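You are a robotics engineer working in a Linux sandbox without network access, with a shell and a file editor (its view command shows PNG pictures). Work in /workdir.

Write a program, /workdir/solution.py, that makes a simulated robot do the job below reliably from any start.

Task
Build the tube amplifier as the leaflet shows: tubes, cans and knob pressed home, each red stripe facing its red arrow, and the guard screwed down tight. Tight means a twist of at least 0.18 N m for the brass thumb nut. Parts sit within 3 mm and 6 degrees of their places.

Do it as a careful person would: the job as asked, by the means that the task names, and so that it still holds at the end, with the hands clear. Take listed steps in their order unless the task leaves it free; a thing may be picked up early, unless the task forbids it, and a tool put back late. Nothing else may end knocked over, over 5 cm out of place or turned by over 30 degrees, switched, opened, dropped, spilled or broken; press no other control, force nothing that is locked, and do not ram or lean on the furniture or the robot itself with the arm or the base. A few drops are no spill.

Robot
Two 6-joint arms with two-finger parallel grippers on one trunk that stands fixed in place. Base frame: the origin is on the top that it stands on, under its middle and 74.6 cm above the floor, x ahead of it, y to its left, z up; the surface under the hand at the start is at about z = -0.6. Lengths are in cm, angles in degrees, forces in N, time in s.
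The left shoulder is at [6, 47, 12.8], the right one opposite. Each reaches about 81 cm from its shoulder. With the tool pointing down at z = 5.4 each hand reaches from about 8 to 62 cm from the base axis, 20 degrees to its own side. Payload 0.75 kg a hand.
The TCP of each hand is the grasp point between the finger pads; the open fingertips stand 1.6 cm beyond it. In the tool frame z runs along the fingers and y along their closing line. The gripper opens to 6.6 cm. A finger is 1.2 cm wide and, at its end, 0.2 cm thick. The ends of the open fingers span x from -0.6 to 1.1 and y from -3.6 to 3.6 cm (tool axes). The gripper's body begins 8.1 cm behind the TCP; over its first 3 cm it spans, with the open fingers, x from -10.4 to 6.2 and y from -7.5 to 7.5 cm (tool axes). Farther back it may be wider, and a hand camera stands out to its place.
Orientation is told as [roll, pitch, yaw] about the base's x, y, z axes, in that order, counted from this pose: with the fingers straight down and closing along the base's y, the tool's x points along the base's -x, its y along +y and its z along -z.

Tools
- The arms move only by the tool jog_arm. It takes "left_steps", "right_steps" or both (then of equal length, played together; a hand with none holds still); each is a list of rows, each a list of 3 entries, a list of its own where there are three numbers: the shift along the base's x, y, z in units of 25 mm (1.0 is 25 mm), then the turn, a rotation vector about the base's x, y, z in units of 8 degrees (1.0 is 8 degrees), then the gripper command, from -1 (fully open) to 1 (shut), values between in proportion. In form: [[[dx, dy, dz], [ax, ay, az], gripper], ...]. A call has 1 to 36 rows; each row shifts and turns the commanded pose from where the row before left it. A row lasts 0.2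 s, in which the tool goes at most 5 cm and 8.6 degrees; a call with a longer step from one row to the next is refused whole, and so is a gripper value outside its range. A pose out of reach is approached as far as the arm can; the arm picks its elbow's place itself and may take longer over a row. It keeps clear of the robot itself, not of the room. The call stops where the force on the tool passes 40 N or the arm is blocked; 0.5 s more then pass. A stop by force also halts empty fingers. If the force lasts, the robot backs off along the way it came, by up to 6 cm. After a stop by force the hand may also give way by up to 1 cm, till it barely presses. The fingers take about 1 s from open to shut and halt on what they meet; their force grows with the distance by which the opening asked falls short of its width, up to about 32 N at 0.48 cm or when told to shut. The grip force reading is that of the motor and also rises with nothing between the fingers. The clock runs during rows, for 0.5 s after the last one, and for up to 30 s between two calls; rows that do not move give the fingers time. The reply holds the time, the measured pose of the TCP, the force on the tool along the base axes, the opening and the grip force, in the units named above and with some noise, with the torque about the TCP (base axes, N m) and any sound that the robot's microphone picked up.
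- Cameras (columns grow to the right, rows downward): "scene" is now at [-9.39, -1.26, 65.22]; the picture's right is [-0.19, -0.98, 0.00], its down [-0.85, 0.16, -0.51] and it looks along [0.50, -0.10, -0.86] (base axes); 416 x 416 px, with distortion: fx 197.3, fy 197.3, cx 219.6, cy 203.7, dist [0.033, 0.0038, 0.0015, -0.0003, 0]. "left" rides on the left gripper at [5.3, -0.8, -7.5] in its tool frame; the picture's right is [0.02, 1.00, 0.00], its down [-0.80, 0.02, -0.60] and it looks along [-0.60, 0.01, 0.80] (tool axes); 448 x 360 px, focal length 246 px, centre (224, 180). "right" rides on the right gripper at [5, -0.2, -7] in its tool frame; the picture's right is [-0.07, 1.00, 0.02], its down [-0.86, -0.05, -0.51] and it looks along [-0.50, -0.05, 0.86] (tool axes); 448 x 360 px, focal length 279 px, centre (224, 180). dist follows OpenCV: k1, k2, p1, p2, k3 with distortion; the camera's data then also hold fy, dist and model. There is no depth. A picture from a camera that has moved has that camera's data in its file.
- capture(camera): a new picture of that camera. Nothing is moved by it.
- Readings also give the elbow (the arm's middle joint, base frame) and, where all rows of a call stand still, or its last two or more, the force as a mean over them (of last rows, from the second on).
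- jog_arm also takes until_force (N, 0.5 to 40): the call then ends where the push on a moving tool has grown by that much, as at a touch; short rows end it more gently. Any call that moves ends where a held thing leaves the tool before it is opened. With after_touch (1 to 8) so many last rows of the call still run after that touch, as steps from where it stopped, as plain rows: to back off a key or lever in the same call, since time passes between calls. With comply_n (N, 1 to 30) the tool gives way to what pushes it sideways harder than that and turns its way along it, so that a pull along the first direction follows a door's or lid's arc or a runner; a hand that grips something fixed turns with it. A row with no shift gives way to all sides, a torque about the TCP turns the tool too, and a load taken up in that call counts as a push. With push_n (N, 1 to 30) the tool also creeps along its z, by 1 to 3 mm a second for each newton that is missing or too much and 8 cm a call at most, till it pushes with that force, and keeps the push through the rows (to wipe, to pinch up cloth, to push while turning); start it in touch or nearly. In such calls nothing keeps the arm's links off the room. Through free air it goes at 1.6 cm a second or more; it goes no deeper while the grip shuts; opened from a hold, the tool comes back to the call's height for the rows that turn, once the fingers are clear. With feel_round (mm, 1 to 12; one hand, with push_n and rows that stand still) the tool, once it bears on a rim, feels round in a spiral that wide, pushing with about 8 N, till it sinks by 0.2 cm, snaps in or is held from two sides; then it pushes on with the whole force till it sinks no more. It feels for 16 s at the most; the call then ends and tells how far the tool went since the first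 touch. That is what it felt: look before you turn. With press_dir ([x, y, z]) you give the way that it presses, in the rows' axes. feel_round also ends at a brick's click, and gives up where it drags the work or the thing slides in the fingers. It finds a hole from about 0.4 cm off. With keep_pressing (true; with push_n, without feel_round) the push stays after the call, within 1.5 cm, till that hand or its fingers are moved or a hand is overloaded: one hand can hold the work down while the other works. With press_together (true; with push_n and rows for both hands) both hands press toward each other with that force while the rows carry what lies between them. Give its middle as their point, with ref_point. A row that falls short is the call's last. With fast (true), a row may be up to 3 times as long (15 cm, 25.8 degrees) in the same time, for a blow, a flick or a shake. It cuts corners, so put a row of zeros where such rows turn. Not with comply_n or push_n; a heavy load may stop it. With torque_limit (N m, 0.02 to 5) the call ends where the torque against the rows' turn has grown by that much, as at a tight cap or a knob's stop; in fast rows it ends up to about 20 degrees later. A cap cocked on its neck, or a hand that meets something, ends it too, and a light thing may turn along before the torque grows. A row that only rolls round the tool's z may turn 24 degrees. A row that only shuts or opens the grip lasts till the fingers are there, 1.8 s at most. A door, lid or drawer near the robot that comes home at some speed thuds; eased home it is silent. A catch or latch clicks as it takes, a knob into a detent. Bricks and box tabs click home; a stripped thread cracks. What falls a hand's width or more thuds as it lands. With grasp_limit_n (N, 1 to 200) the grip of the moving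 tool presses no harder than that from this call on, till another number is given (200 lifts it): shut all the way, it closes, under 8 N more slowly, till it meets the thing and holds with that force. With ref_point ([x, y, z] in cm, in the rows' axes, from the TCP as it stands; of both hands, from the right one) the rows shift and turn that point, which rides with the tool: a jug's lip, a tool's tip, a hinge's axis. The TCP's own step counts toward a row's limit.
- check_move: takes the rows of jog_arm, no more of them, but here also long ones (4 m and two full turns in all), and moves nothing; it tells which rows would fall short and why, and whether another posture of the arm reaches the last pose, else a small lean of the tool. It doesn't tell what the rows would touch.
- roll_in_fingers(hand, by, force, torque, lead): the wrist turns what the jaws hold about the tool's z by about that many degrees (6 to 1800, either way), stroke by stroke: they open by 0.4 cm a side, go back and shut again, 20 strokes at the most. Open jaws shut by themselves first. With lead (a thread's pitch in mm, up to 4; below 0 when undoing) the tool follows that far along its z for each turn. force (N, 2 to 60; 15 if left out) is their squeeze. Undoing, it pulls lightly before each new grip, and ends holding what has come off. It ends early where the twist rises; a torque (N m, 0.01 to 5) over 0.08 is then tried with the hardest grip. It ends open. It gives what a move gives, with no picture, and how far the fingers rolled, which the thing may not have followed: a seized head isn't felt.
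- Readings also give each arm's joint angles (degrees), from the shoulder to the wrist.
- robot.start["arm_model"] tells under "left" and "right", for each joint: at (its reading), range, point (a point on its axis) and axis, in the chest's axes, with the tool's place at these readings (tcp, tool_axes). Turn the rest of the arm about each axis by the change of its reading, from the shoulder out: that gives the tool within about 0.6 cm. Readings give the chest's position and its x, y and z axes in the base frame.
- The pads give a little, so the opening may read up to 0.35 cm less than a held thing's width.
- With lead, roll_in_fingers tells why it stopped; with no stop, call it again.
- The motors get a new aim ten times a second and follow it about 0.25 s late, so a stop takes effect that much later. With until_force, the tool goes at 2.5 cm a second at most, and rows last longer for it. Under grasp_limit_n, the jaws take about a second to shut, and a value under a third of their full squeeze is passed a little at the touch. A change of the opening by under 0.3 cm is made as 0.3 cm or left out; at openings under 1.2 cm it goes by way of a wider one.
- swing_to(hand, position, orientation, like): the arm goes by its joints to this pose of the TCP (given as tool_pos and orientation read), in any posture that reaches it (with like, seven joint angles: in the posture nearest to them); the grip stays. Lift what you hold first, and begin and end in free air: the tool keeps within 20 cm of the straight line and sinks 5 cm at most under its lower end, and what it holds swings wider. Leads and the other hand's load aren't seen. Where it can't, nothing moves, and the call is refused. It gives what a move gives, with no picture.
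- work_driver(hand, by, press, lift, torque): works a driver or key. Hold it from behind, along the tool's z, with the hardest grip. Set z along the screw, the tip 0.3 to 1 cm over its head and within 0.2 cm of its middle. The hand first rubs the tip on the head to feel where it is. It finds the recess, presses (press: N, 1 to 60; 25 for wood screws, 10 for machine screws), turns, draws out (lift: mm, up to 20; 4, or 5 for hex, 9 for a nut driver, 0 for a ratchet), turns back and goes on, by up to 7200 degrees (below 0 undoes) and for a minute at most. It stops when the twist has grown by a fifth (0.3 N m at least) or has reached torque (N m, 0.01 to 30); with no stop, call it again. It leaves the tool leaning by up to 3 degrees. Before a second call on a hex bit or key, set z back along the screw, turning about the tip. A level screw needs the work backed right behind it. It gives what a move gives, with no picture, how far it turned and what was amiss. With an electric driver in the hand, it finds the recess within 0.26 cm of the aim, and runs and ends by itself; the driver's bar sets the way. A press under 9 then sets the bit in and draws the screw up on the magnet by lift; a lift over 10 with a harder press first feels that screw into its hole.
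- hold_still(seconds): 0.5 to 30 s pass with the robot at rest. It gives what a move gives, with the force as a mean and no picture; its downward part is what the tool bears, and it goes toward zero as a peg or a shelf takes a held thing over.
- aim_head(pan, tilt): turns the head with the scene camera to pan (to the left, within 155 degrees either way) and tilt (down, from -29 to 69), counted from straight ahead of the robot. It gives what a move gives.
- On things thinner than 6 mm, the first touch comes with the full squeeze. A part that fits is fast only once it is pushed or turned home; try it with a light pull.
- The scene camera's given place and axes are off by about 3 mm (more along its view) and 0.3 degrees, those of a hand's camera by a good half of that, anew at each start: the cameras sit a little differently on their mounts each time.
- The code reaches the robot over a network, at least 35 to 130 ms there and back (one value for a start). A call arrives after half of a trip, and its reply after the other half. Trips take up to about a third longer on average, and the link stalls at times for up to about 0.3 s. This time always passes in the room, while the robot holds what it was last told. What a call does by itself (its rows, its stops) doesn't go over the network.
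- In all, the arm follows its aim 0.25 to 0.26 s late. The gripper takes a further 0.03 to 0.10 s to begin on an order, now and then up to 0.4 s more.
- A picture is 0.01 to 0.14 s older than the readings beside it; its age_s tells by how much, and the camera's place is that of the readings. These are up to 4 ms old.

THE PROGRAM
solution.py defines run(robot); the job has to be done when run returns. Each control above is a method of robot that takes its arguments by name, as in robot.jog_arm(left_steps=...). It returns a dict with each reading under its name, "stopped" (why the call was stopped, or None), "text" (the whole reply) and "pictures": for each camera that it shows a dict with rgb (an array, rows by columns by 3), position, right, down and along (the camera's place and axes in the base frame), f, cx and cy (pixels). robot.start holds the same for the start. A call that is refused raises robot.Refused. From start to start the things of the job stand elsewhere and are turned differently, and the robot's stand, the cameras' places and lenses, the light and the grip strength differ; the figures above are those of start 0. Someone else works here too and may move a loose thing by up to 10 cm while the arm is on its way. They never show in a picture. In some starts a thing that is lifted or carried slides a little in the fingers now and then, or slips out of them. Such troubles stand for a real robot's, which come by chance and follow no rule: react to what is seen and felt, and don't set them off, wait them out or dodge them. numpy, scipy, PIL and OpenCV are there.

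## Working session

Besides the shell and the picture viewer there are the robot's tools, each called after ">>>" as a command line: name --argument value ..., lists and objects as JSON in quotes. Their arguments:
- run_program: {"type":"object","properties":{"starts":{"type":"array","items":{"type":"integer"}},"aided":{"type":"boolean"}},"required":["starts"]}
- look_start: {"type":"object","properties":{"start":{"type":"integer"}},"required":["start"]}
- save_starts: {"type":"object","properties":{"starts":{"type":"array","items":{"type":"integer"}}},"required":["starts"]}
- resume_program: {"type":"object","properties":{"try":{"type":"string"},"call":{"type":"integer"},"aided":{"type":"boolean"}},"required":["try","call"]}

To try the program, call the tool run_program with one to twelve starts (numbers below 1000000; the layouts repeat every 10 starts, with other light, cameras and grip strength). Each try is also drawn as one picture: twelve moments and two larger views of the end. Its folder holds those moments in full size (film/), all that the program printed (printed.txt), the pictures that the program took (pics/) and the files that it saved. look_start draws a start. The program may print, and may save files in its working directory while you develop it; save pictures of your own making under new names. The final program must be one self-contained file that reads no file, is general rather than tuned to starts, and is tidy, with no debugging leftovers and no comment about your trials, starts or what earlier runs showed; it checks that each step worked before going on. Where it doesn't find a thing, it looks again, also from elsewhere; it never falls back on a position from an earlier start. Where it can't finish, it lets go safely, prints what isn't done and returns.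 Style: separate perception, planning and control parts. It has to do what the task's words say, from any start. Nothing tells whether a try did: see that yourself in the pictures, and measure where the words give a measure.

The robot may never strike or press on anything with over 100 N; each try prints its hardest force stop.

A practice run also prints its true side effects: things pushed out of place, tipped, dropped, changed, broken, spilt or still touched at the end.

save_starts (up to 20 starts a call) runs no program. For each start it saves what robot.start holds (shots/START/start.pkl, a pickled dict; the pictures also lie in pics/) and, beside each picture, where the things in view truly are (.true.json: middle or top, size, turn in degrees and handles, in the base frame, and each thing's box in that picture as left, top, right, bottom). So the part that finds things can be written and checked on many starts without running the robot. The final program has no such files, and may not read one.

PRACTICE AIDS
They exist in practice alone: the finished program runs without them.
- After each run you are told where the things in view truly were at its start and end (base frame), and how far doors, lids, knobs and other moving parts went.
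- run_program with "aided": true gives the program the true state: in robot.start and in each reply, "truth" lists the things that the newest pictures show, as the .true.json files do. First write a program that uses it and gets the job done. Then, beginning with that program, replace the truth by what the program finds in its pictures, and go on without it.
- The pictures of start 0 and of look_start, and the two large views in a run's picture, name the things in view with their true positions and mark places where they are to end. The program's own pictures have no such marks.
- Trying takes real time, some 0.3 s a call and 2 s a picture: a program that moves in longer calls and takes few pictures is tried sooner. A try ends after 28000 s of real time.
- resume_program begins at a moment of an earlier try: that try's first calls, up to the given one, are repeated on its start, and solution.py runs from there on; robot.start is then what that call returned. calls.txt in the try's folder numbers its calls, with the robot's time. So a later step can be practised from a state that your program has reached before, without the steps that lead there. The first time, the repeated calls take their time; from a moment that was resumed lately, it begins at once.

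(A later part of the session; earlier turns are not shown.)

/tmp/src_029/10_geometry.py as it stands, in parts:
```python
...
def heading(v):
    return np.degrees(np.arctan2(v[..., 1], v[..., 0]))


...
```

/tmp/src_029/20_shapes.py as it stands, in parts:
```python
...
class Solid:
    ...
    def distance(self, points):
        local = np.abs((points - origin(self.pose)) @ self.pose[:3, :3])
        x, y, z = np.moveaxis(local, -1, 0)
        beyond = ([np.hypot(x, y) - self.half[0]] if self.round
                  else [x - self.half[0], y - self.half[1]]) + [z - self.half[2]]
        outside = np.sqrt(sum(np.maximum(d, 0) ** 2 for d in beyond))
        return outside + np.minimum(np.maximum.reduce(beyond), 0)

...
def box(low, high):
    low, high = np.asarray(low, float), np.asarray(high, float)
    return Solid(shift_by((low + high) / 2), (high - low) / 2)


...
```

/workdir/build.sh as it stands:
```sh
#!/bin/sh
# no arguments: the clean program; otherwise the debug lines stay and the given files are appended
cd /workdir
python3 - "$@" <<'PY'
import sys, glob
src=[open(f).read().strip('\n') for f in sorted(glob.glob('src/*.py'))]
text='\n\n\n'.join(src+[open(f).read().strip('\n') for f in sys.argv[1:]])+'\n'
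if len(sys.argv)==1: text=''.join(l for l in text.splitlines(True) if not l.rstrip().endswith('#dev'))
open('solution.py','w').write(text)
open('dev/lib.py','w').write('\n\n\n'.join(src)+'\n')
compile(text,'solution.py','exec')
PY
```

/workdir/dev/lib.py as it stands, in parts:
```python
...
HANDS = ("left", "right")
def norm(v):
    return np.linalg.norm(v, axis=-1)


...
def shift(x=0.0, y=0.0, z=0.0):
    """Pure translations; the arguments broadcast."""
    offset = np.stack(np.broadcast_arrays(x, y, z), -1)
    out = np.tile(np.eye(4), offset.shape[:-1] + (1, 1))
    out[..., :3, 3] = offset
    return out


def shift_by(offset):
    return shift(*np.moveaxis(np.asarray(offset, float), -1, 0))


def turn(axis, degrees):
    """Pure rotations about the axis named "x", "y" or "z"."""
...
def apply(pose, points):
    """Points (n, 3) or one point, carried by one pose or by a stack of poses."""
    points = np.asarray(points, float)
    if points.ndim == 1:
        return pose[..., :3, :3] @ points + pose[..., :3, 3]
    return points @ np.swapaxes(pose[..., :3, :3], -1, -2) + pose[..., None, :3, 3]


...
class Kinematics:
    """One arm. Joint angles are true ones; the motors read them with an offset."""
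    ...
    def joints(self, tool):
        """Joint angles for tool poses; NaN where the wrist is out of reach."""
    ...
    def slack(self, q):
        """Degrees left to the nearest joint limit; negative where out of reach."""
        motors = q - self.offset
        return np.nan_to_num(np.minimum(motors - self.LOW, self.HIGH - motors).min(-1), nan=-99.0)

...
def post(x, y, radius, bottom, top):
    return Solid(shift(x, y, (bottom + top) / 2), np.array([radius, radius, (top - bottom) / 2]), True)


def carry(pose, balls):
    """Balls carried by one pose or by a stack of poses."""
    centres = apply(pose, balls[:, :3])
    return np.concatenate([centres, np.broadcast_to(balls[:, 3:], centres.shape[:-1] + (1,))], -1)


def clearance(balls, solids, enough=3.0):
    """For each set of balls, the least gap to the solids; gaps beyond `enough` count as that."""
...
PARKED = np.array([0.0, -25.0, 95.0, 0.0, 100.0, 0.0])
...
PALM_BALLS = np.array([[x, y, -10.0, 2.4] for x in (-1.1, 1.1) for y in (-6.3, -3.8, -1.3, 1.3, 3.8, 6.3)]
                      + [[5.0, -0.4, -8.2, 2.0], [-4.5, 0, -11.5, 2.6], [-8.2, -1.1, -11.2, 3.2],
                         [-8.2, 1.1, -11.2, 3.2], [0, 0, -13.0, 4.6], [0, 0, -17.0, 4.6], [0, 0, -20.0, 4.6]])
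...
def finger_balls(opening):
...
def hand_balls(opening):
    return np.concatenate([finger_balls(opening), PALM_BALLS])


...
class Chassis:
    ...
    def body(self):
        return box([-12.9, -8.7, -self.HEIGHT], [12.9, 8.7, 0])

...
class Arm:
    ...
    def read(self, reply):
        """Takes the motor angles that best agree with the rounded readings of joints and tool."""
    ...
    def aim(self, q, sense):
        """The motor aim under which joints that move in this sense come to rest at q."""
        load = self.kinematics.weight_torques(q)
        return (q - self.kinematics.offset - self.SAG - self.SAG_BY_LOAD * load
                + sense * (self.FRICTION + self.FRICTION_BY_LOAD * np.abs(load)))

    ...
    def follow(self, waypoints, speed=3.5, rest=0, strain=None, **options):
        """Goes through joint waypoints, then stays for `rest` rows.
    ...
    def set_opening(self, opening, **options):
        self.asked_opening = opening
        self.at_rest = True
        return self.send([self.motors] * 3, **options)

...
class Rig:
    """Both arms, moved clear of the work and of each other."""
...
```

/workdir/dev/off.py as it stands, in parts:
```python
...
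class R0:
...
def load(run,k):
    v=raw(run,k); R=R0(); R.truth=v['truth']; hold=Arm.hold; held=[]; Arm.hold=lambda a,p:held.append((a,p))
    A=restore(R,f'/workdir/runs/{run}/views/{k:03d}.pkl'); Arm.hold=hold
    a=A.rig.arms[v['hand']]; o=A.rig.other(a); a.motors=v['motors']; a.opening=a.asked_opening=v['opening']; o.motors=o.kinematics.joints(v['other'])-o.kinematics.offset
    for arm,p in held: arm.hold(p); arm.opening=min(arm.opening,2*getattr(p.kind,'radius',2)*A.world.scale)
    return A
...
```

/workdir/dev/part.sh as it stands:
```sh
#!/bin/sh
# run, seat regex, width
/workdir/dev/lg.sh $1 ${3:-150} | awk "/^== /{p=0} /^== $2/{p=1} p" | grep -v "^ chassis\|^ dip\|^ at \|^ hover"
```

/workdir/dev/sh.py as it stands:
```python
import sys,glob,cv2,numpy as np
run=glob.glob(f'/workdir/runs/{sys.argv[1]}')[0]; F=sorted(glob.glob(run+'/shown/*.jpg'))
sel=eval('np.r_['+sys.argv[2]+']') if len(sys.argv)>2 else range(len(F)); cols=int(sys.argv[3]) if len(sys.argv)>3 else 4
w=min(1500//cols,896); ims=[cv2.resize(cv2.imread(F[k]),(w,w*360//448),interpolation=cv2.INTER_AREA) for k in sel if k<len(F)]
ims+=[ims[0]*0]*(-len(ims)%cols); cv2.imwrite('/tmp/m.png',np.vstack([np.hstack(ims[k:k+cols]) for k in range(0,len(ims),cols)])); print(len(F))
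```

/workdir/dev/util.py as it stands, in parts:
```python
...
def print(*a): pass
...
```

```bash
cd /workdir && sh dev/part.sh 030_start83 "small.*V4" 200 | head -30; sed -n '668,680p' runs/030_start83/calls.txt | cut -c1-420; echo; sh dev/part.sh 030_start73 "small.*V4" 200 | head -12; cat src/22_robot.py src/50_routes.py
```

```text
== small tube V4 664 1189.8 73
 confirm .78 [-.4 -.39 -.14] 6
 # 674 check 11 left hand would fall short: row 10, 11 (row 10: the arm would meet the robot's body; short by 1.3 cm and .0 degrees; no clear posture reaches the last pose from here; it does with the 
 # 675 check 30 left hand would fall short: row 29, 30 (row 29: the arm would meet the robot's body; short by 2.1 cm and .0 degrees; no clear posture reaches the last pose from here; it does with the 
 # 676 check 11 left hand would fall short: row 10, 11 (row 10: the arm would meet the robot's body; short by 1.3 cm and .0 degrees; no clear posture reaches the last pose from here; it does with the 
 # 677 check 7 left hand would fall short: row 7 (row 7: the arm would meet the robot's body; short by .9 cm and .0 degrees; no clear posture reaches the last pose from here)
 # 678 check 11 left hand would fall short: row 10, 11 (row 10: the arm would meet the robot's body; short by 1.3 cm and .0 degrees; no clear posture reaches the last pose from here; it does with the 
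 # 679 check 11 left hand would fall short: row 8, 9, 10, 11 (row 8: the arm would meet the robot's body; short by .5 cm and 4.0 degrees; no clear posture reaches the last pose from here)
 # 680 check 8 left hand would fall short: row 7, 8 (row 7: the arm would meet the robot's body; short by 1.7 cm and .0 degrees; no clear posture reaches the last pose from here; it does with the tool
 # 681 check 7 left hand would fall short: row 6, 7 (row 6: the arm would meet the robot's body; short by 1.1 cm and .0 degrees; no clear posture reaches the last pose from here)
 # 682 check 9 left hand would fall short: row 7, 8, 9 (row 7: the arm would meet the robot's body; short by 1.8 cm and 1.0 degrees; no clear posture reaches the last pose from here)
 # 683 check 8 left hand would fall short: row 7, 8 (row 7: the arm would meet the robot's body; short by 1.7 cm and .0 degrees; no clear posture reaches the last pose from here; it does with the tool
 # 684 check 30 left hand would fall short: row 30 (row 30: the arm would meet the robot's body; short by 1.1 cm and .0 degrees; no clear posture reaches the last pose from here; it does with the tool
 # 685 check 9 left hand would fall short: row 7, 8, 9 (row 7: the arm would meet the robot's body; short by 2.4 cm and 1.0 degrees; no clear posture reaches the last pose from here)
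 # 686 check 30 left hand would fall short: row 29, 30 (row 29: the arm would meet the robot's body; short by 1.2 cm and .0 degrees; no clear posture reaches the last pose from here)
 # 687 check 30 left hand would fall short: row 29, 30 (row 29: the arm would meet the robot's body; short by 2.1 cm and .0 degrees; no clear posture reaches the last pose from here; it does with the 
 # 688 check 11 left hand would fall short: row 8, 9, 10, 11 (row 8: the arm would meet the robot's body; short by .5 cm and 4.0 degrees; no clear posture reaches the last pose from here)
 # 689 check 9 left hand would fall short: row 7, 8, 9 (row 7: the arm would meet the robot's body; short by 1.8 cm and 1.0 degrees; no clear posture reaches the last pose from here)
 # 690 check 30 left hand would fall short: row 25, 26, 27, 28, 29, 30 (row 25: the arm would meet the robot's body; short by .1 cm and 5.0 degrees; no clear posture reaches the last pose from here)
 # 691 check 30 left hand would fall short: row 28, 29, 30 (row 28: the arm would meet the robot's body; short by 2.1 cm and 1.0 degrees; no clear posture reaches the last pose from here)
 # 692 check 30 left hand would fall short: row 26, 27, 28, 29, 30 (row 26: the arm would meet the robot's body; short by .3 cm and 9.0 degrees; no clear posture reaches the last pose from here)
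 # 693 check 9 left hand would fall short: row 7, 8, 9 (row 7: the arm would meet the robot's body; short by 2.4 cm and 1.0 degrees; no clear posture reaches the last pose from here)
 # 694 check 8 left hand would fall short: row 7, 8 (row 7: the arm would meet the robot's body; short by 2.3 cm and .0 degrees; no clear posture reaches the last pose from here)
 # 695 check 6 left hand would fall short: row 5, 6 (row 5: the arm would meet the robot's body; short by .6 cm and .0 degrees; no clear posture reaches the last pose from here)
 # 696 check 7 left hand would fall short: row 6, 7 (row 6: the arm would meet the robot's body; short by .8 cm and .0 degrees; no clear posture reaches the last pose from here)
 # 697 check 7 left hand would fall short: row 7 (row 7: the arm would meet the robot's body; short by .9 cm and .0 degrees; no clear posture reaches the last pose from here)
 # 698 check 30 left hand would fall short: row 28, 29, 30 (row 28: the arm would meet the robot's body; short by 2.1 cm and 1.0 degrees; no clear posture reaches the last pose from here)
 # 699 check 7 left hand would fall short: row 6, 7 (row 6: the arm would meet the robot's body; short by .7 cm and .0 degrees; no clear posture reaches the last pose from here)
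 # 700 check 30 left hand would fall short: row 29, 30 (row 29: the arm would meet the robot's body; short by 2.1 cm and .0 degrees; no clear posture reaches the last pose from here; it does with the 
 # 701 check 11 left hand would fall short: row 10, 11 (row 10: the arm would meet the robot's body; short by 1.7 cm and .0 degrees; no clear posture reaches the last pose from here; it does with the 
668 1193.3 s check_move
669 1197.8 s jog_arm
670 1197.9 s capture
671 1198.0 s check_move
672 1202.0 s jog_arm
673 1202.0 s capture
674 1203.3 s check_move
675 1203.3 s check_move
676 1203.3 s check_move
677 1203.4 s check_move
678 1203.4 s check_move
679 1203.5 s check_move
680 1203.5 s check_move

== small tube V4 982 1753.6 96
 confirm 1.06 [.01 .01 .13] 3
 # 992 check 9 left hand would fall short: row 7, 8, 9 (row 7: the arm would meet the robot's body; short by 1.6 cm and 1.0 degrees; no clear posture reaches the last pose from here)
 # 993 check 9 left hand would fall short: row 7, 8, 9 (row 7: the arm would meet the robot's body; short by .6 cm and .0 degrees; no clear posture reaches the last pose from here; it does with the to
 # 994 check 11 left hand would fall short: row 9, 10, 11 (row 9: the arm would meet the robot's body; short by 2.6 cm and 1.0 degrees; no clear posture reaches the last pose from here; it does with t
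 # 995 check 11 left hand would fall short: row 10, 11 (row 10: the arm would meet the robot's body; short by .9 cm and .0 degrees; no clear posture reaches the last pose from here; it does with the t
 # 996 check 30 left hand would fall short: row 28, 29, 30 (row 28: the arm would meet the robot's body; short by 1.9 cm and 1.0 degrees; no clear posture reaches the last pose from here)
 # 997 check 9 left hand would fall short: row 7, 8, 9 (row 7: the arm would meet the robot's body; short by 1.6 cm and 1.0 degrees; no clear posture reaches the last pose from here)
 # 998 check 11 left hand would fall short: row 10, 11 (row 10: the arm would meet the robot's body; short by .9 cm and .0 degrees; no clear posture reaches the last pose from here; it does with the t
 # 999 check 8 left hand would fall short: row 7, 8 (row 7: the arm would meet the robot's body; short by 1.6 cm and .0 degrees; no clear posture reaches the last pose from here; it does with the tool
 # 1000 check 7 left hand would fall short: row 7 (row 7: the arm would meet the robot's body; short by .8 cm and .0 degrees; no clear posture reaches the last pose from here; it does with the tool tu
 # 1001 check 7 left hand would fall short: row 7 (row 7: the arm would meet the robot's body; short by .9 cm and .0 degrees; no clear posture reaches the last pose from here)
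# ======================================================================================
# Models: the robot
# ======================================================================================

FULL_OPENING = 6.6
PARKED = np.array([0.0, -25.0, 95.0, 0.0, 100.0, 0.0])
# cross-sections of a finger in the tool frame: z, least and greatest x, thickness
FINGER = np.array([[1.6, -0.2, 1.0, 0.25], [0.0, -0.8, 1.4, 0.8], [-2.0, -1.6, 2.0, 1.65],
                   [-4.6, -2.7, 2.8, 2.6], [-7.5, -2.0, 2.0, 2.6]])
FINGER_MIDDLE = 0.3
# balls (x, y, z, radius) that cover a link with some room to spare
PALM_BALLS = np.array([[x, y, -10.0, 2.4] for x in (-1.1, 1.1) for y in (-6.3, -3.8, -1.3, 1.3, 3.8, 6.3)]
                      + [[5.0, -0.4, -8.2, 2.0], [-4.5, 0, -11.5, 2.6], [-8.2, -1.1, -11.2, 3.2],
                         [-8.2, 1.1, -11.2, 3.2], [0, 0, -13.0, 4.6], [0, 0, -17.0, 4.6], [0, 0, -20.0, 4.6]])
PALM = box([-10.4, -7.5, -14], [6.5, 7.5, -7])
FOREARM_BALLS = np.array([[0, 0, z, 4.6] for z in np.arange(0.0, 27.0, 4.3)])


def finger_corners(opening, side):
    return np.array([[x, side * (opening / 2 + y), z]
                     for z, low, high, thickness in FINGER[:4] for x in (low, high) for y in (0, thickness)])


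def finger_balls(opening):
    balls = []
    for z in (1.42, 1.0, 0.45, -0.25, -1.2, -2.4, -4.2, -6.2):
        low, high, thickness = (np.interp(-z, -FINGER[:, 0], FINGER[:, k]) for k in (1, 2, 3))
        radius = thickness / 2
        balls += [[x, side * (opening / 2 + radius), z, radius * 1.1] for side in (-1, 1)
                  for x in np.linspace(low + radius * 0.8, high - radius * 0.8, 3)]
    return np.array(balls)


def hand_balls(opening):
    return np.concatenate([finger_balls(opening), PALM_BALLS])


def arm_solids(kinematics, q):
    """A roomy hull of an arm, for the other one to keep clear of."""
    _, upper, fore, _, wrist, tool = kinematics.links(q)
    hand = [box([-4, -7.5, -7], [4, 7.5, 3]), PALM.grown(1.0)]
    return [beam(origin(upper), origin(fore), 7), beam(origin(fore), origin(wrist), 5.5),
            beam(origin(wrist), apply(tool, -12 * Z), 5.5)] + [solid.moved(tool) for solid in hand]


# the head's post and the turrets of the arms
STAND = [post(-2, 0, 7, -2, 5), post(-3, 0, 7, 5, 80)] + [
    solid for y in (-47, 47) for solid in (post(6, y, 9.0, -2, 2.2), post(6, y, 7.5, 0, 17))]
# ======================================================================================
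# Planning: free ways and viewpoints for an arm
# ======================================================================================

JOINT_EFFORT = np.array([1.2, 1.2, 1.0, 0.6, 0.7, 0.45]) / 100


def effort(change):
    return norm(change * JOINT_EFFORT)


class Space:
    """The room that an arm has, with its fingers at some opening and perhaps a load in them."""

    def __init__(self, kinematics, solids, opening, load=None):
        self.kinematics, self.solids = kinematics, solids
        self.hand = hand_balls(opening) if load is None else np.concatenate([hand_balls(opening), load])

    def gaps(self, q, enough=3.0):
        links = self.kinematics.links(q)
        balls = np.concatenate([carry(links[5], self.hand), carry(links[2], FOREARM_BALLS)], -2)
        return clearance(balls, self.solids, enough)

    def detours(self, start, goal, count, rng):
        """Postures to go by: above either end, and scattered about the direct way."""
        ends = self.kinematics.tool(np.array([start, goal]))
        raised = [shift(z=height) @ ends @ shift(z=-back) for height, back in ((5, 0), (12, 0), (0, 6), (6, 10))]
        between = start + rng.uniform(0, 1, (count, 1)).round(1) * (goal - start)
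        scatter = (rng.normal(0, 1, (count, 6)) * [15, 10, 15, 20, 20, 15] - [0, 25, 0, 0, 0, 0])
        q = np.concatenate([self.kinematics.joints(np.concatenate(raised)),
                            between + scatter * rng.uniform(0.2, 1 + count / 200, (count, 1))])
        return q[self.kinematics.slack(q) > 0]

    def route(self, start, goal):
        """Joint waypoints from start to goal that keep as wide a margin as can be, or None. Near the
        ends, where the gap may be smaller, the way has to lead out into the open."""
        ends = origin(self.kinematics.tool(np.array([start, goal])))
        end_gaps = self.gaps(np.array([start, goal]))

        def free(q, margin):
            away = norm(origin(self.kinematics.tool(q))[:, None] - ends)
            return self.gaps(q) >= np.minimum((end_gaps - 0.25 + 0.1 * margin * away).min(1), margin)

        rng = np.random.default_rng(0)
        for count, margin in ((40, 1.6), (150, 1.6), (300, 0.9), (400, 0.5)):
            nodes = self.detours(start, goal, count, rng)
            nodes = np.concatenate([[start, goal], nodes[free(nodes, margin)]])
            lengths = effort(nodes[:, None] - nodes) + 0.08
            checked = set()
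            for _ in range(3 * count):
                before = dijkstra(lengths, indices=1, return_predecessors=True)[1]
                if before[0] < 0:
                    break
                way = [0]
                while way[-1] != 1:
                    way.append(before[way[-1]])
                for a, b in set(zip(way, way[1:])) - checked:
                    if not free(np.linspace(nodes[a], nodes[b], int(60 * lengths[a, b])), margin).all():
                        lengths[a, b] = lengths[b, a] = np.inf
                        break
                    checked.add((a, b))
                else:
                    return nodes[way[1:]]
        return None

    def viewpoints(self, mount, target, distances, slants, squint=12):
        """Postures in which the hand's camera sees the target past the fingers, and the ways from the
        target to the camera. Slants are counted from straight above, the squint from the fingers' direction."""
        azimuth, slant, distance, roll = grid(np.arange(0, 360, 20), slants, distances, np.arange(0, 360, 30))
        gazes = (shift_by(target) @ turn("z", azimuth) @ turn("y", 180 - slant) @ shift(z=-distance)
                 @ turn("z", roll))
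        q = self.kinematics.joints(gazes @ turn("y", squint) @ shift_by(-origin(mount)))
        usable = (self.kinematics.slack(q) > 4) & (q[:, 2] > 30)
        for solid in self.solids:
            if solid.distance(target) > 0.2:
                usable &= ~solid.hides(origin(gazes), target)
        usable[usable] = self.gaps(q[usable]) > 2.0
        return q[usable], origin(gazes[usable]) - target
```

```bash
cd /workdir && grep -n "check" runs/030_start83/log.txt | grep "fall short" | sed 's/.*degrees; //' | cut -c1-200 | sort | uniq -c | sort -rn | head -8; for r in 030_start73 029_start53 029_start63 030_start76 029_start56; do echo $r; grep -c "would meet" runs/$r/log.txt; grep "  pick" runs/$r/log.txt | grep " 5[4-9]\.\| 6[0-2]\." | cut -c1-200; done; cat dev/util.py | head -120
```

```text
    659 no clear posture reaches the last pose from here)
     42 no clear posture reaches the last pose from here; it does with the tool turned by [-25.0, 17.0, 0.0] degrees about the base axes)
     29 no clear posture reaches the last pose from here; it does with the tool turned by [-23.0, 18.0, 8.0] degrees about the base axes)
     24 no clear posture reaches the last pose from here; it does with the tool turned by [-24.0, 16.0, 8.0] degrees about the base axes)
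     24 no clear posture reaches the last pose from here; it does with the tool turned by [-11.0, 7.0, 8.0] degrees about the base axes)
     18 no clear posture reaches the last pose from here; it does with the tool turned by [-10.0, 9.0, 8.0] degrees about the base axes)
     17 no clear posture reaches the last pose from here; it does with the tool turned by [-22.0, 14.0, 16.0] degrees about the base axes)
     16 no clear posture reaches the last pose from here; it does with the tool turned by [-21.0, 14.0, 16.0] degrees about the base axes)
030_start73
24
  pick 5.1 left 90@[0.0,-0.1,1.0] 5.0 [40.28 54.74  2.39]
  pick 11.4 left 90@[-0.6,-0.4,1.0] 2.5 [19.16 54.98  0.47]
029_start53
19
  pick 5.1 left 90@[0.1,0.0,1.0] 5.0 [40.39 54.93  2.02]
  pick 11.3 left 90@[-0.6,-0.4,1.0] 2.5 [19.16 54.99  0.51]
029_start63
15
  pick 5.1 left 90@[0.0,-0.1,1.0] 5.0 [40.21 54.65  2.53]
  pick 10.9 left 90@[-0.6,-0.4,1.0] 2.5 [19.14 54.98  0.44]
030_start76
0
  pick 5.1 left 90@[-0.1,0.0,3.7] 4.4 [25.32 59.79  0.99]
  pick 5.5 left 74@[-0.4,0.0,3.5] 4.0 [17.87 54.51  0.77]
029_start56
0
  pick 4.8 left 90@[-0.1,0.0,3.7] 4.4 [25.32 59.8   0.98]
  pick 5.5 left 74@[-0.4,0.0,3.5] 4.0 [17.87 54.46  0.65]
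import pickle, time, os, traceback
np.set_printoptions(precision=2, suppress=True, linewidth=200)
_LOG = []
def log(*a):
    with open('log.txt', 'a') as f: f.write(' '.join(map(str, a)) + '\n')
def print(*a): pass
class Spy:
    """records the replies of the robot"""
    def __init__(s, robot):
        s._r = robot; s.start = robot.start; s.Refused = robot.Refused; s.truth = {}; s.n = 0; s.clock = 0; s.ch = next((t for t in robot.start.get('truth') or [] if t['name'] == 'amplifier chassis'), dict(centre=[0, 0, 0], foot_top_z=[0, 0], yaw=0))
        s._note(robot.start)
    def _note(s, r):
        if r.get('truth'): s.truth = r['truth']
        s.clock = r.get('clock', s.clock)
    def __getattr__(s, name):
        def call(**kw):
            r = getattr(s._r, name)(**kw); s.n += 1; s._note(r)
            known = ('stops so far', 'clock', 'left_', 'right_', 'chest', 'head pan', 'taken', 'heard: snap', 'left joints allow', 'right joints allow', 'every row')
            extra = [l for l in r['text'].split('\n') if not l.startswith(known)]
            if 'snap' in str(r.get('heard')) or 'heard: snap' in r['text']: log('   # snap', s.n, name, r.get('heard'))
            if extra and name != 'check_move': log('   #', s.n, name, s.clock, ' | '.join(extra)[:260])
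            if name == 'check_move' and 'short' in r['text']: log('   #', s.n, 'check', len(list(kw.values())[0]), r['text'][:330].replace('\n', '|'))
            if s.clock > CAP[0]: raise RuntimeError('time cap')
            return r
        return call
CAP = [4000]
def true_things(robot, name): return [t for t in robot.truth if t['name'] == name]
def keep(view, tag, **kw):
    os.makedirs('views', exist_ok=True)
    pickle.dump(dict(rgb=view.rgb, pose=view.pose, f=view.focal, c=view.centre + .5, clear=np.packbits(view.clear), tag=tag, **kw), open(f'views/{len(_LOG):03d}.pkl', 'wb'))
    _LOG.append(dict(hand=kw['hand'])); return len(_LOG) - 1
TAG = ['']; RIG = []; _SHOWN = []
_look = Lookout.look
def _spy_look(self, arm):
    v = _look(self, arm); o = self.rig.other(arm); RIG[:] = [self.rig]; W = self.world
    v.index = keep(v, TAG[0], hand=arm.hand, foot=arm.kinematics.foot, offset=arm.kinematics.offset, motors=arm.motors, tool=arm.pose, other=o.pose, gains=arm.colour_gains, opening=arm.opening, clock=arm.robot.clock, call=arm.robot.n, truth=arm.robot.truth,
                   chassis=W.chassis, board=W.board, scale=W.scale, parts=[(p.kind.name, p.pose, bool(p.seat), p is arm.load, p is o.load) for p in W.parts], screens=[(s.pose, s.half, s.round) for s in v.screens]); return v
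Lookout.look = _spy_look
def show(view, kind, pose, text=''):
    W = RIG[0].world; im = cv2.resize(view.rgb, None, fx=2, fy=2, interpolation=cv2.INTER_CUBIC)
    for k, p in zip(*((kind, pose) if isinstance(kind, list) else ([kind], [pose]))):
        for q in view.pixels(apply(p, visible_edges(k, W.scale, p, view).points)): cv2.circle(im, tuple(((q + .5) * 32 - 8).astype(int).tolist()), 22, (255, 0, 255), -1, cv2.LINE_AA, 4)
    cv2.putText(im, f'{view.index} {_LOG[view.index]["hand"]} {TAG[0]} {text}', (4, 26), 0, .9, (255, 255, 0), 2)
    os.makedirs('shown', exist_ok=True); cv2.imwrite(f'shown/{len(_SHOWN):03d}.jpg', im[..., ::-1]); _SHOWN.append(1)
def rel(arm, goal):
    d = untwist(inverse(goal) @ arm.load.pose); R = goal[:3,:3]
    return np.r_[R @ d[:3], R @ d[3:]]
def desc(g): return f'{angle_between(axis_of(g),-Z):.0f}@{apply(g,[.3,0,.6]).round(1).tolist()}'.replace(' ','')
NAMES={'can':'capacitor can','large tube':'large vacuum tube','small tube':'small vacuum tube','knob':'volume knob','pillar':'guard pillar','thumb nut':'brass thumb nut','guard':'tube guard'}
def _true(robot, kind, pose):
    W = RIG[0].world; ch = true_things(robot, 'amplifier chassis')
    if ch: robot.ch = ch[0]
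    off = origin(W.chassis) - [*robot.ch['centre'][:2], robot.ch['foot_top_z'][0] + W.scale * CHASSIS.HEIGHT]
    c = apply(pose, W.scale * Z * (.25 if kind is GUARD else (kind.length + kind.bottom) / 2))
    t = min(true_things(robot, NAMES[kind.name]), key=lambda t: norm(t['centre'] + off - c), default=None)
    return (c, t['centre'] + off, t) if t else (c, c * np.nan, dict(tilt=np.nan, yaw=np.nan))
def true_chassis(robot):
    W = RIG[0].world; ch = true_things(robot, 'amplifier chassis')
    if ch: robot.ch = ch[0]
    return f"C{robot.ch['centre'][:2]} {robot.ch['yaw']} W{origin(W.chassis).round(1)} {heading(W.chassis[:3, 0]):.1f}"
def true_error(arm, pose):
    c, tc, t = _true(arm.robot, arm.load.kind, pose)
    return np.r_[(c - tc) @ arm.pose[:3, :3], angle_between(axis_of(pose), Z) - t['tilt']].round(1)
def true_state(robot, part):
    W = RIG[0].world; c, tc, t = _true(robot, part.kind, part.pose)
    home = min((_true(robot, part.kind, W.seat_pose(s))[0] for s in SEATS if s.kind is part.kind), key=lambda h: norm(h - c))
    return '' if np.isnan(tc[0]) else f"T{(tc - home).round(1)} t{t['tilt']} y{wrap(t['yaw'] - robot.ch['yaw']):.0f}"
def joint_state(arm):
    tau = arm.kinematics.jacobian(arm.motors).T @ np.r_[np.array(arm.reply[arm.hand + '_force']) / 100, arm.torque]
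    if arm.strain is None: return ''
    return f"{(arm.aim(arm.course, arm.sense) + arm.strain - arm.aim(arm.q, 0))[[1, 2, 4]].round(1)} {(-tau / arm.STIFFNESS)[[1, 2, 4]].round(1)}"
def guarded(f):
    def run(robot):
        try: f(Spy(robot))
        except Exception: log(traceback.format_exc()); print(traceback.format_exc()[-200:])
        import resource; log('rss', resource.getrusage(0).ru_maxrss // 1000, 'cpu', round(time.process_time()))
    return run
def restore(robot, path):
    """the assembly as it stood when a saved view was taken"""
    v = pickle.load(open(path, 'rb')); K = {k.name: k for k in (CAN, LARGE_TUBE, SMALL_TUBE, KNOB, PILLAR, NUT, GUARD)}
    first = pickle.load(open(os.path.dirname(path) + '/../model.pkl' if os.path.exists(os.path.dirname(path) + '/../model.pkl') else '/workdir/shots/0/start.pkl', 'rb'))
    robot.start = dict(robot.start, arm_model=first['arm_model'], pictures={})
    if 'left_opening' not in robot.start: robot.start.update({k: x for k, x in robot.hold_still(seconds=.5).items() if k != 'pictures'})
    robot.ch = next((t for t in v['truth'] if t['name'] == 'amplifier chassis'), robot.ch)
    A = Assembly(robot); W = A.world = A.rig.world = A.lookout.world = World(v['scale'], v['chassis'], v['board']); RIG[:] = [A.rig]
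    k = int(path[-7:-4])
    for arm in A.rig.arms.values():
        u = next(u for u in (pickle.load(open(path[:-7] + f'{j:03d}.pkl', 'rb')) for j in range(k, -1, -1)) if u['hand'] == arm.hand)
        arm.kinematics.offset = wrap(arm.kinematics.joints(u['tool']) - u['motors']); arm.mount = inverse(u['tool']) @ u['pose']; arm.colour_gains = u['gains']
        if 'foot' in u: arm.kinematics.foot, arm.kinematics.offset = u['foot'], u['offset']
    for name, pose, seated, mine, others in v['parts']:
        p = Part(K[name], pose); W.parts.append(p)
        if seated: p.seat, p.home = min((s for s in SEATS if s.kind is p.kind), key=lambda s: norm(origin(W.seat_pose(s) - pose))), True
        arm = A.rig.arms[v['hand']]
        for a in [arm] * mine + [A.rig.other(arm)] * others: a.hold(p); a.asked_opening = 0.0
    A.lookout.calibration = Calibration(A.rig.arms, W)
    A.handler = Handler(A.rig, A.lookout, Planner(list(A.rig.arms.values()), W)); A.fitter = Fitter(A.handler)
    return A
```

```bash
cd /workdir && cat dev/off.py | head -50; python3 - <<'EOF'
import pickle,glob,numpy as np
last=None
for f in sorted(glob.glob('/workdir/runs/030_start83/views/*.pkl')):
    v=pickle.load(open(f,'rb'))
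    for t in v['truth']:
        if t['name']=='small vacuum tube' and t['centre'][1]>50:
            s=(tuple(t['centre']),t['yaw'],t.get('tilt'))
            if s!=last: print(f[-7:],v['tag'],v['hand'],v['call'],s)
            last=s
EOF
```

```text
"""offline: A = load(run, view index) -> Assembly with the arms where they were; V(run, k) -> View"""
import sys,os,pickle
os.makedirs('/tmp/mock',exist_ok=True); os.chdir('/tmp/mock')
exec(open('/workdir/dev/lib.py').read()); exec(open('/workdir/dev/util.py').read())
del print
def log(*a): print(*a)
def show(*a): pass
class R0:
    class Refused(Exception): pass
    def __init__(s): s.start=pickle.load(open('/workdir/shots/0/start.pkl','rb')); s.p=s.start['pictures']; s.ch=None; s.truth=[]; s.n=s.clock=0
    def capture(s,camera): return dict(pictures=s.p)
def raw(run,k): return pickle.load(open(f'/workdir/runs/{run}/views/{k:03d}.pkl','rb'))
def load(run,k):
    v=raw(run,k); R=R0(); R.truth=v['truth']; hold=Arm.hold; held=[]; Arm.hold=lambda a,p:held.append((a,p))
    A=restore(R,f'/workdir/runs/{run}/views/{k:03d}.pkl'); Arm.hold=hold
    a=A.rig.arms[v['hand']]; o=A.rig.other(a); a.motors=v['motors']; a.opening=a.asked_opening=v['opening']; o.motors=o.kinematics.joints(v['other'])-o.kinematics.offset
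    for arm,p in held: arm.hold(p); arm.opening=min(arm.opening,2*getattr(p.kind,'radius',2)*A.world.scale)
    return A
def V(run,k):
    v=raw(run,k); w=View(dict(rgb=v['rgb'],f=v['f'],cx=v['c'][0],cy=v['c'][1]),v['pose'],v['gains']); w.index=k
    w.clear=np.unpackbits(v['clear'])[:w.clear.size].reshape(w.clear.shape); w.screens=[Solid(*s) for s in v['screens']]; return w
000.pkl cal left 7 ((17.3, 56.2, 0.5), 149.0, 90)
073.pkl large tube V2 right 425 ((17.0, 55.7, 0.5), -121.0, 90)
```

```bash
cd /workdir && python3 dev/sh.py 030_start83 73:75 2
```

```text
85
```

View /tmp/m.png

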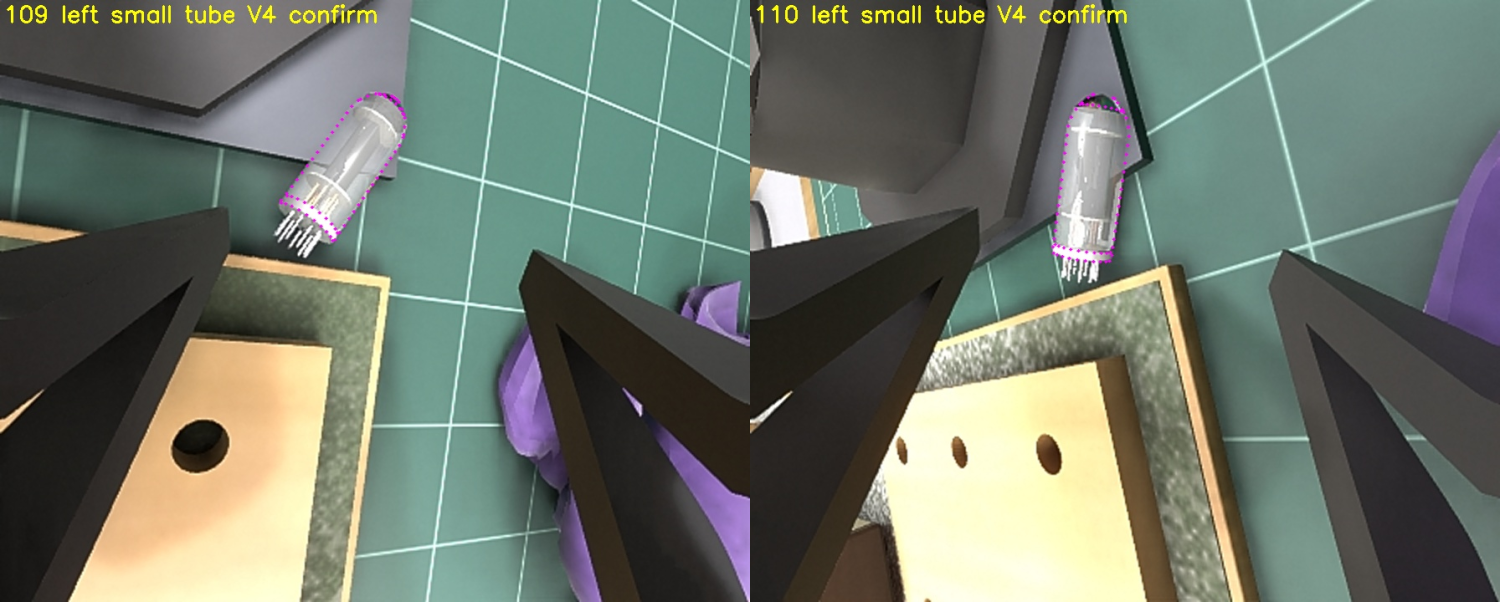

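```bash
cd /workdir && cat > dev/e20.py <<'EOF'
@guarded
def run(robot):
    rig = Rig(robot); rng = np.random.default_rng(1); out = []
    for arm in rig.arms.values(): arm.follow([PARKED], rest=3)
    for arm in rig.arms.values():
        n = 0
        while n < (700 if arm.hand == 'left' else 200):
            r, az = rng.uniform(7, 21), rng.uniform(-80, 80)
            tool = (shift_by(arm.nominal.shoulder * [1, 1, 0]) @ turn('z', az) @ shift(r, 0, rng.uniform(0.3, 3 if n % 3 else 9)) @ turn('z', rng.uniform(0, 360))
                    @ turn('y', 180 - rng.uniform(0, 45)) @ turn('z', rng.uniform(0, 360)))
            q = arm.nominal.joints(tool)
            if not arm.nominal.slack(q) > 1: continue
            rows = arm.rows(np.linspace(arm.aim(arm.q, arm.sense), q, 20))
            text = robot._r.check_move(**{arm.hand + '_steps': rows})['text']
            out.append((arm.hand, q, tool, text)); n += 1
    pickle.dump(out, open('body.pkl', 'wb'))
EOF
./build.sh dev/util.py dev/e20.py
```

```text
(no output)
```

>>> run_program --starts '[83]' --aided true

```text
start 83: the program ran to its end; ended at 40 s after 902 calls; force stops 0; side effects: none; picture: runs/031_start83/film.png
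truly, at the start (base frame, cm): amplifier chassis middle [37.6, 17.2, 8.7], turned -92.0 degrees; guard pillar middle [40.2, -2.8, 5.5], turned 65.0 degrees; guard pillar middle [43.8, -11.2, 5.5], turned -150.0 degrees; tube guard middle [22.9, -8.1, 2.0], turned 88.0 degrees; large vacuum tube middle [43.7, 54.0, 1.9], turned -40.0 degrees; large vacuum tube middle [45.5, 43.7, 1.9], turned 22.0 degrees; small vacuum tube middle [21.6, 24.9, 1.4], turned -79.0 degrees; small vacuum tube middle [17.3, 56.2, 0.5], turned 149.0 degrees; capacitor can middle [39.8, 32.8, 1.6], turned -24.0 degrees; capacitor can middle [20.1, 20.5, 1.6], turned -100.0 degrees; brass thumb nut middle [15.6, -8.4, 0.2], turned 134.0 degrees; brass thumb nut middle [14.1, 7.7, 0.2], turned -42.0 degrees; volume knob middle [16.1, 31.7, 0.3], turned -7.0 degrees; duster middle [26.3, -38.4, 0.9], its own corners [[20.6, -36.1, 0.7], [20.9, -44.2, -0.5], [34.7, -32.1, -0.5], [29.7, -24.7, -0.3]], 32% lying open; amplifier project board middle [34.7, 17.3, 0.9], turned -92.0 degrees; amplifier leaflet middle [65.5, 37.1, 11.8], turned -93.0 degrees
truly, at the end (base frame, cm): amplifier chassis middle [37.6, 17.2, 8.7], turned -92.0 degrees; guard pillar middle [40.2, -2.8, 5.5], turned 65.0 degrees; guard pillar middle [43.8, -11.2, 5.5], turned -150.0 degrees; tube guard middle [22.9, -8.1, 2.0], turned 88.0 degrees; large vacuum tube middle [43.7, 54.0, 1.9], turned -40.0 degrees; large vacuum tube middle [45.5, 43.7, 1.9], turned 22.0 degrees; small vacuum tube middle [21.6, 24.9, 1.4], turned -79.0 degrees; small vacuum tube middle [17.3, 56.2, 0.5], turned 149.0 degrees; capacitor can middle [39.8, 32.8, 1.6], turned -24.0 degrees; capacitor can middle [20.1, 20.5, 1.6], turned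 -100.0 degrees; brass thumb nut middle [15.6, -8.4, 0.2], turned 134.0 degrees; brass thumb nut middle [14.1, 7.7, 0.2], turned -42.0 degrees; volume knob middle [16.1, 31.7, 0.3], turned -7.0 degrees; duster middle [26.3, -38.4, 0.9], its own corners [[20.6, -36.1, 0.7], [20.9, -44.2, -0.5], [34.7, -32.1, -0.5], [29.7, -24.7, -0.3]], 32% lying open; purple band t-shirt middle [32.0, 77.0, 3.8], its own corners (two of the hem, then the upper outer ends) [[19.0, 77.6, -0.1], [32.9, 79.4, -0.4], [21.2, 65.2, -0.5], [24.4, 83.7, -0.5]], the middle of its top edge [44.7, 73.6, -0.1], 13% lying open; amplifier project board middle [34.7, 17.3, 0.9], turned -92.0 degrees
```

```bash
cd /workdir && cat > dev/b1.py <<'EOF'
exec(open('/workdir/dev/off.py').read())
from scipy.optimize import minimize
D=pickle.load(open('/workdir/runs/031_start83/body.pkl','rb'))
K={h:Kinematics(h,R0().start) for h in HANDS}
bad=np.array(['would meet' in d[3] for d in D]); print(len(D),bad.mean(), sum('short' in d[3] and 'would meet' not in d[3] for d in D))
T=np.array([shift_by(-K[d[0]].shoulder*[1,1,0])@d[2] for d in D]); Q=np.array([d[1] for d in D])
def best(x):
    o=np.argsort(x); b=bad[o]; err=np.cumsum(~b)+(b.sum()-np.cumsum(b)); k=np.argmin(err); return int(err[k]), round(float(x[o][k]),2), round(float(x[bad].max()),1), round(float(x[~bad].min()),1)
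if __name__=='__main__':
    for z in range(0,-26,-3): print(z,best(norm(apply(T,z*Z)[:,:2])))
    for j in range(6): print('q',j,best(Q[:,j]),best(-Q[:,j]))
    tur=[post(0,0,9,-2,2.2),post(0,0,7.5,0,17)]
    print('hand',best(clearance(carry(T,hand_balls(6.6)),tur,30)))
    for i,b in enumerate(PALM_BALLS): print(b,best(clearance(carry(T,b[None]),tur,30)))
EOF
python3 dev/b1.py
```

```text
900 0.6622222222222223 0
0 (132, 15.73, 21.0, 10.9)
-3 (103, 16.42, 19.6, 12.6)
-6 (84, 16.59, 18.8, 12.3)
-9 (82, 17.17, 19.7, 10.8)
-12 (105, 18.06, 21.2, 9.2)
-15 (131, 17.26, 23.1, 7.7)
-18 (159, 18.68, 25.1, 6.4)
-21 (188, 18.35, 27.1, 5.2)
-24 (210, 23.31, 29.1, 4.3)
q 0 (304, 167.66, 167.7, -108.4) (304, 147.59, 147.6, -111.5)
q 1 (238, -7.11, 11.2, -61.3) (304, 84.89, 84.9, -15.7)
q 2 (304, 171.0, 171.0, 119.9) (154, -152.48, -137.4, -166.2)
q 3 (303, 67.07, 67.1, -47.3) (304, 86.95, 86.9, -75.2)
q 4 (304, 115.39, 115.4, 23.9) (304, -13.82, -13.8, -89.6)
q 5 (302, 169.57, 169.6, -169.9) (303, 169.43, 169.7, -169.9)
hand (84, 1.0, 3.0, -3.0)
[ -1.1  -6.3 -10.    2.4] (219, 8.0, 14.0, -1.0)
[ -1.1  -3.8 -10.    2.4] (160, 7.0, 12.0, 0.0)
[ -1.1  -1.3 -10.    2.4] (100, 6.0, 10.0, 0.0)
[ -1.1   1.3 -10.    2.4] (100, 7.0, 11.0, 1.0)
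[ -1.1   3.8 -10.    2.4] (163, 8.0, 13.0, 1.0)
[ -1.1   6.3 -10.    2.4] (210, 10.0, 15.0, 0.0)
[  1.1  -6.3 -10.    2.4] (219, 9.0, 14.0, -2.0)
[  1.1  -3.8 -10.    2.4] (177, 7.0, 12.0, -2.0)
[  1.1  -1.3 -10.    2.4] (123, 7.0, 11.0, -1.0)
[  1.1   1.3 -10.    2.4] (124, 7.0, 11.0, 0.0)
[  1.1   3.8 -10.    2.4] (181, 8.0, 13.0, 0.0)
[  1.1   6.3 -10.    2.4] (209, 11.0, 15.0, 0.0)
[ 5.  -0.4 -8.2  2. ] (190, 9.0, 12.0, -1.0)
[ -4.5   0.  -11.5   2.6] (140, 8.0, 12.0, 0.0)
[ -8.2  -1.1 -11.2   3.2] (168, 11.0, 14.0, -3.0)
[ -8.2   1.1 -11.2   3.2] (171, 11.0, 14.0, -3.0)
[  0.    0.  -13.    4.6] (110, 5.0, 9.0, -2.0)
[  0.    0.  -17.    4.6] (141, 5.0, 12.0, 0.0)
[  0.    0.  -20.    4.6] (157, 7.0, 14.0, 0.0)
```

```bash
cd /workdir && sed -n 1,140p src/20_shapes.py | grep -n "def \|class " ; grep -n "def clearance" -A14 src/20_shapes.py; grep -n "def links" -A16 src/10_geometry.py; cat > dev/b2.py <<'EOF'
__name__='x'
exec(open('/workdir/dev/b1.py').read())
F=carry(T,finger_balls(6.6)); P=carry(T,PALM_BALLS); R=turn('z',-heading(apply(T,-20*Z)))
F1=carry(R@T,finger_balls(6.6)); P1=carry(R@T,PALM_BALLS)
def g(B,s): return (s.distance(B[...,:3])-B[...,3])
def gap(p):
    base=box([-15,-p[1],-2],[p[0],p[1],p[2]]); tur=box([-p[3],-p[4],0],[p[3],p[4],p[5]]); cyl=post(0,0,p[6],0,p[7])
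    extra=np.r_[[p[8]]*12,p[9],p[10],p[10],p[10],[p[11]]*3]
    return np.array([g(F,base).min(1),g(F1,tur).min(1),g(F,cyl).min(1),(g(P,base)-extra).min(1),(g(P1,tur)-extra).min(1),(g(P,cyl)-extra).min(1)])
def loss(p,w): return np.logaddexp(0,gap(p).min(0)*np.where(bad,1,-1)/w).sum()
p=np.array([11,11,3,6,7,17,9,9,0,0,0,0.])
for w in (.5,.25):
    p=minimize(loss,p,args=(w,),method='Powell',options=dict(maxfev=2500)).x
    G=gap(p); print(p.round(1),best(G.min(0)),np.bincount(G.argmin(0)[abs(G.min(0))<1],minlength=6))
print('hand',best(clearance(carry(T,hand_balls(6.6)),[post(0,0,9,-2,2.2),post(0,0,7.5,0,17)],30.)))
EOF
time python3 dev/b2.py
```

```text
13:class Finish:
16:    def __init__(self, contrast, tolerance, *shades):
26:    def chance(self, rgb):
31:def join(edges):
35:def choose(edges, keep):
39:def line_edge(start, end, outward, colour, count):
46:def circle_edge(centre, radius, colour, count):
52:def facing(edges, eye):
57:def hole_edges(centre, radius, depth, colour, count, eye):
70:class Solid:
76:    def moved(self, pose):
79:    def scaled(self, scale):
82:    def grown(self, margin):
85:    def distance(self, points):
93:    def hides(self, points, eye):
108:def box(low, high):
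113:def post(x, y, radius, bottom, top):
117:def carry(pose, balls):
123:def clearance(balls, solids, enough=3.0):
137:def beam(start, end, radius):
123:def clearance(balls, solids, enough=3.0):
124-    """For each set of balls, the least gap to the solids; gaps beyond `enough` count as that."""
125-    gaps = np.full(balls.shape[:-1], enough).ravel()
126-    centres, radii = balls.reshape(-1, 4)[:, :3], balls.reshape(-1, 4)[:, 3]
127-    columns, reach = np.ascontiguousarray(centres.T), radii + enough
128-    for solid in solids:
129-        near = np.arange(len(radii))
130-        for k in (2, 1, 0):
131-            extent = np.abs(solid.pose[k, :3]) @ solid.half
132-            near = near[np.abs(columns[k, near] - solid.pose[k, 3]) < extent + reach[near]]
133-        gaps[near] = np.minimum(gaps[near], solid.distance(centres[near]) - radii[near])
134-    return gaps.reshape(balls.shape[:-1]).min(-1)
135-
136-
137-def beam(start, end, radius):
129:    def links(self, q):
130-        """Poses of turret, upper arm, forearm, forearm's end, wrist and tool."""
131-        q = np.moveaxis(np.asarray(q, float), -1, 0)
132-        turret = self.foot @ turn("z", self.side * q[0])
133-        upper = turret @ turn("y", q[1])
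134-        fore = upper @ shift(self.UPPER_ARM[0], 0, self.UPPER_ARM[1]) @ turn("y", q[2])
135-        end = fore @ shift(z=self.FOREARM) @ turn("z", self.side * q[3])
136-        wrist = end @ turn("y", q[4])
137-        tool = wrist @ shift(z=self.HAND) @ turn("z", self.side * q[5])
138-        return turret, upper, fore, end, wrist, tool
139-
140-    def tool(self, q):
141-        return self.links(q)[5]
142-
143-    def joints(self, tool):
144-        """Joint angles for tool poses; NaN where the wrist is out of reach."""
145-        tool = inverse(self.foot) @ tool
900 0.6622222222222223 0
[10.   7.   7.6  1.7 14.2 30.5 10.8  9.  -0.3 -1.7 -0.9 -1.3] (30, -0.08, 0.7, -0.8) [34  0 75  3  0 51]
[10.3  5.8  7.8  1.7 14.2 30.5 10.8  8.9 -0.4 -1.5 -0.8 -1.1] (29, -0.23, 0.6, -0.8) [32  0 77  3  1 54]
hand (83, 1.97, 3.6, -3.6)
real	0m8.803s
user	0m9.200s
sys	0m0.120s
```

```bash
cd /workdir && cat > dev/e20.py <<'EOF'
@guarded
def run(robot):
    rig = Rig(robot); out = []
    D = [d for d in pickle.load(open('/workdir/runs/031_start83/body.pkl', 'rb')) if d[0] == 'left']
    for arm in rig.arms.values(): arm.follow([PARKED], rest=3)
    arm = rig.arms['left']
    for mode in ('asked', 'actual'):
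        arm.asked_opening = 2.5
        if mode == 'actual': arm.set_opening(2.5)
        for _, q, tool, _ in D[:250 if mode == 'asked' else 700]:
            rows = arm.rows(np.linspace(arm.aim(arm.q, arm.sense), q, 20))
            out.append((mode, q, tool, robot._r.check_move(**{arm.hand + '_steps': rows})['text']))
    pickle.dump(out, open('body.pkl', 'wb'))
EOF
./build.sh dev/util.py dev/e20.py
```

```text
(no output)
```

>>> run_program --starts '[83]' --aided true

```text
start 83: the program ran to its end; ended at 43 s after 953 calls; force stops 0; side effects: none; picture: runs/032_start83/film.png
truly, at the start (base frame, cm): amplifier chassis middle [37.6, 17.2, 8.7], turned -92.0 degrees; guard pillar middle [40.2, -2.8, 5.5], turned 65.0 degrees; guard pillar middle [43.8, -11.2, 5.5], turned -150.0 degrees; tube guard middle [22.9, -8.1, 2.0], turned 88.0 degrees; large vacuum tube middle [43.7, 54.0, 1.9], turned -40.0 degrees; large vacuum tube middle [45.5, 43.7, 1.9], turned 22.0 degrees; small vacuum tube middle [21.6, 24.9, 1.4], turned -79.0 degrees; small vacuum tube middle [17.3, 56.2, 0.5], turned 149.0 degrees; capacitor can middle [39.8, 32.8, 1.6], turned -24.0 degrees; capacitor can middle [20.1, 20.5, 1.6], turned -100.0 degrees; brass thumb nut middle [15.6, -8.4, 0.2], turned 134.0 degrees; brass thumb nut middle [14.1, 7.7, 0.2], turned -42.0 degrees; volume knob middle [16.1, 31.7, 0.3], turned -7.0 degrees; duster middle [26.3, -38.4, 0.9], its own corners [[20.6, -36.1, 0.7], [20.9, -44.2, -0.5], [34.7, -32.1, -0.5], [29.7, -24.7, -0.3]], 32% lying open; amplifier project board middle [34.7, 17.3, 0.9], turned -92.0 degrees; amplifier leaflet middle [65.5, 37.1, 11.8], turned -93.0 degrees
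truly, at the end (base frame, cm): amplifier chassis middle [37.6, 17.2, 8.7], turned -92.0 degrees; guard pillar middle [40.2, -2.8, 5.5], turned 65.0 degrees; guard pillar middle [43.8, -11.2, 5.5], turned -150.0 degrees; tube guard middle [22.9, -8.1, 2.0], turned 88.0 degrees; large vacuum tube middle [43.7, 54.0, 1.9], turned -40.0 degrees; large vacuum tube middle [45.5, 43.7, 1.9], turned 22.0 degrees; small vacuum tube middle [21.6, 24.9, 1.4], turned -79.0 degrees; small vacuum tube middle [17.3, 56.2, 0.5], turned 149.0 degrees; capacitor can middle [39.8, 32.8, 1.6], turned -24.0 degrees; capacitor can middle [20.1, 20.5, 1.6], turned -100.0 degrees; brass thumb nut middle [15.6, -8.4, 0.2], turned 134.0 degrees; brass thumb nut middle [14.1, 7.7, 0.2], turned -42.0 degrees; volume knob middle [16.1, 31.7, 0.3], turned -7.0 degrees; duster middle [26.3, -38.4, 0.9], its own corners [[20.6, -36.1, 0.7], [20.9, -44.2, -0.5], [34.7, -32.1, -0.5], [29.7, -24.7, -0.3]], 32% lying open; purple band t-shirt middle [32.0, 77.0, 3.8], its own corners (two of the hem, then the upper outer ends) [[19.0, 77.6, -0.1], [32.9, 79.4, -0.4], [21.2, 65.2, -0.5], [24.4, 83.7, -0.5]], the middle of its top edge [44.7, 73.6, -0.1], 13% lying open; amplifier project board middle [34.7, 17.3, 0.9], turned -92.0 degrees
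```

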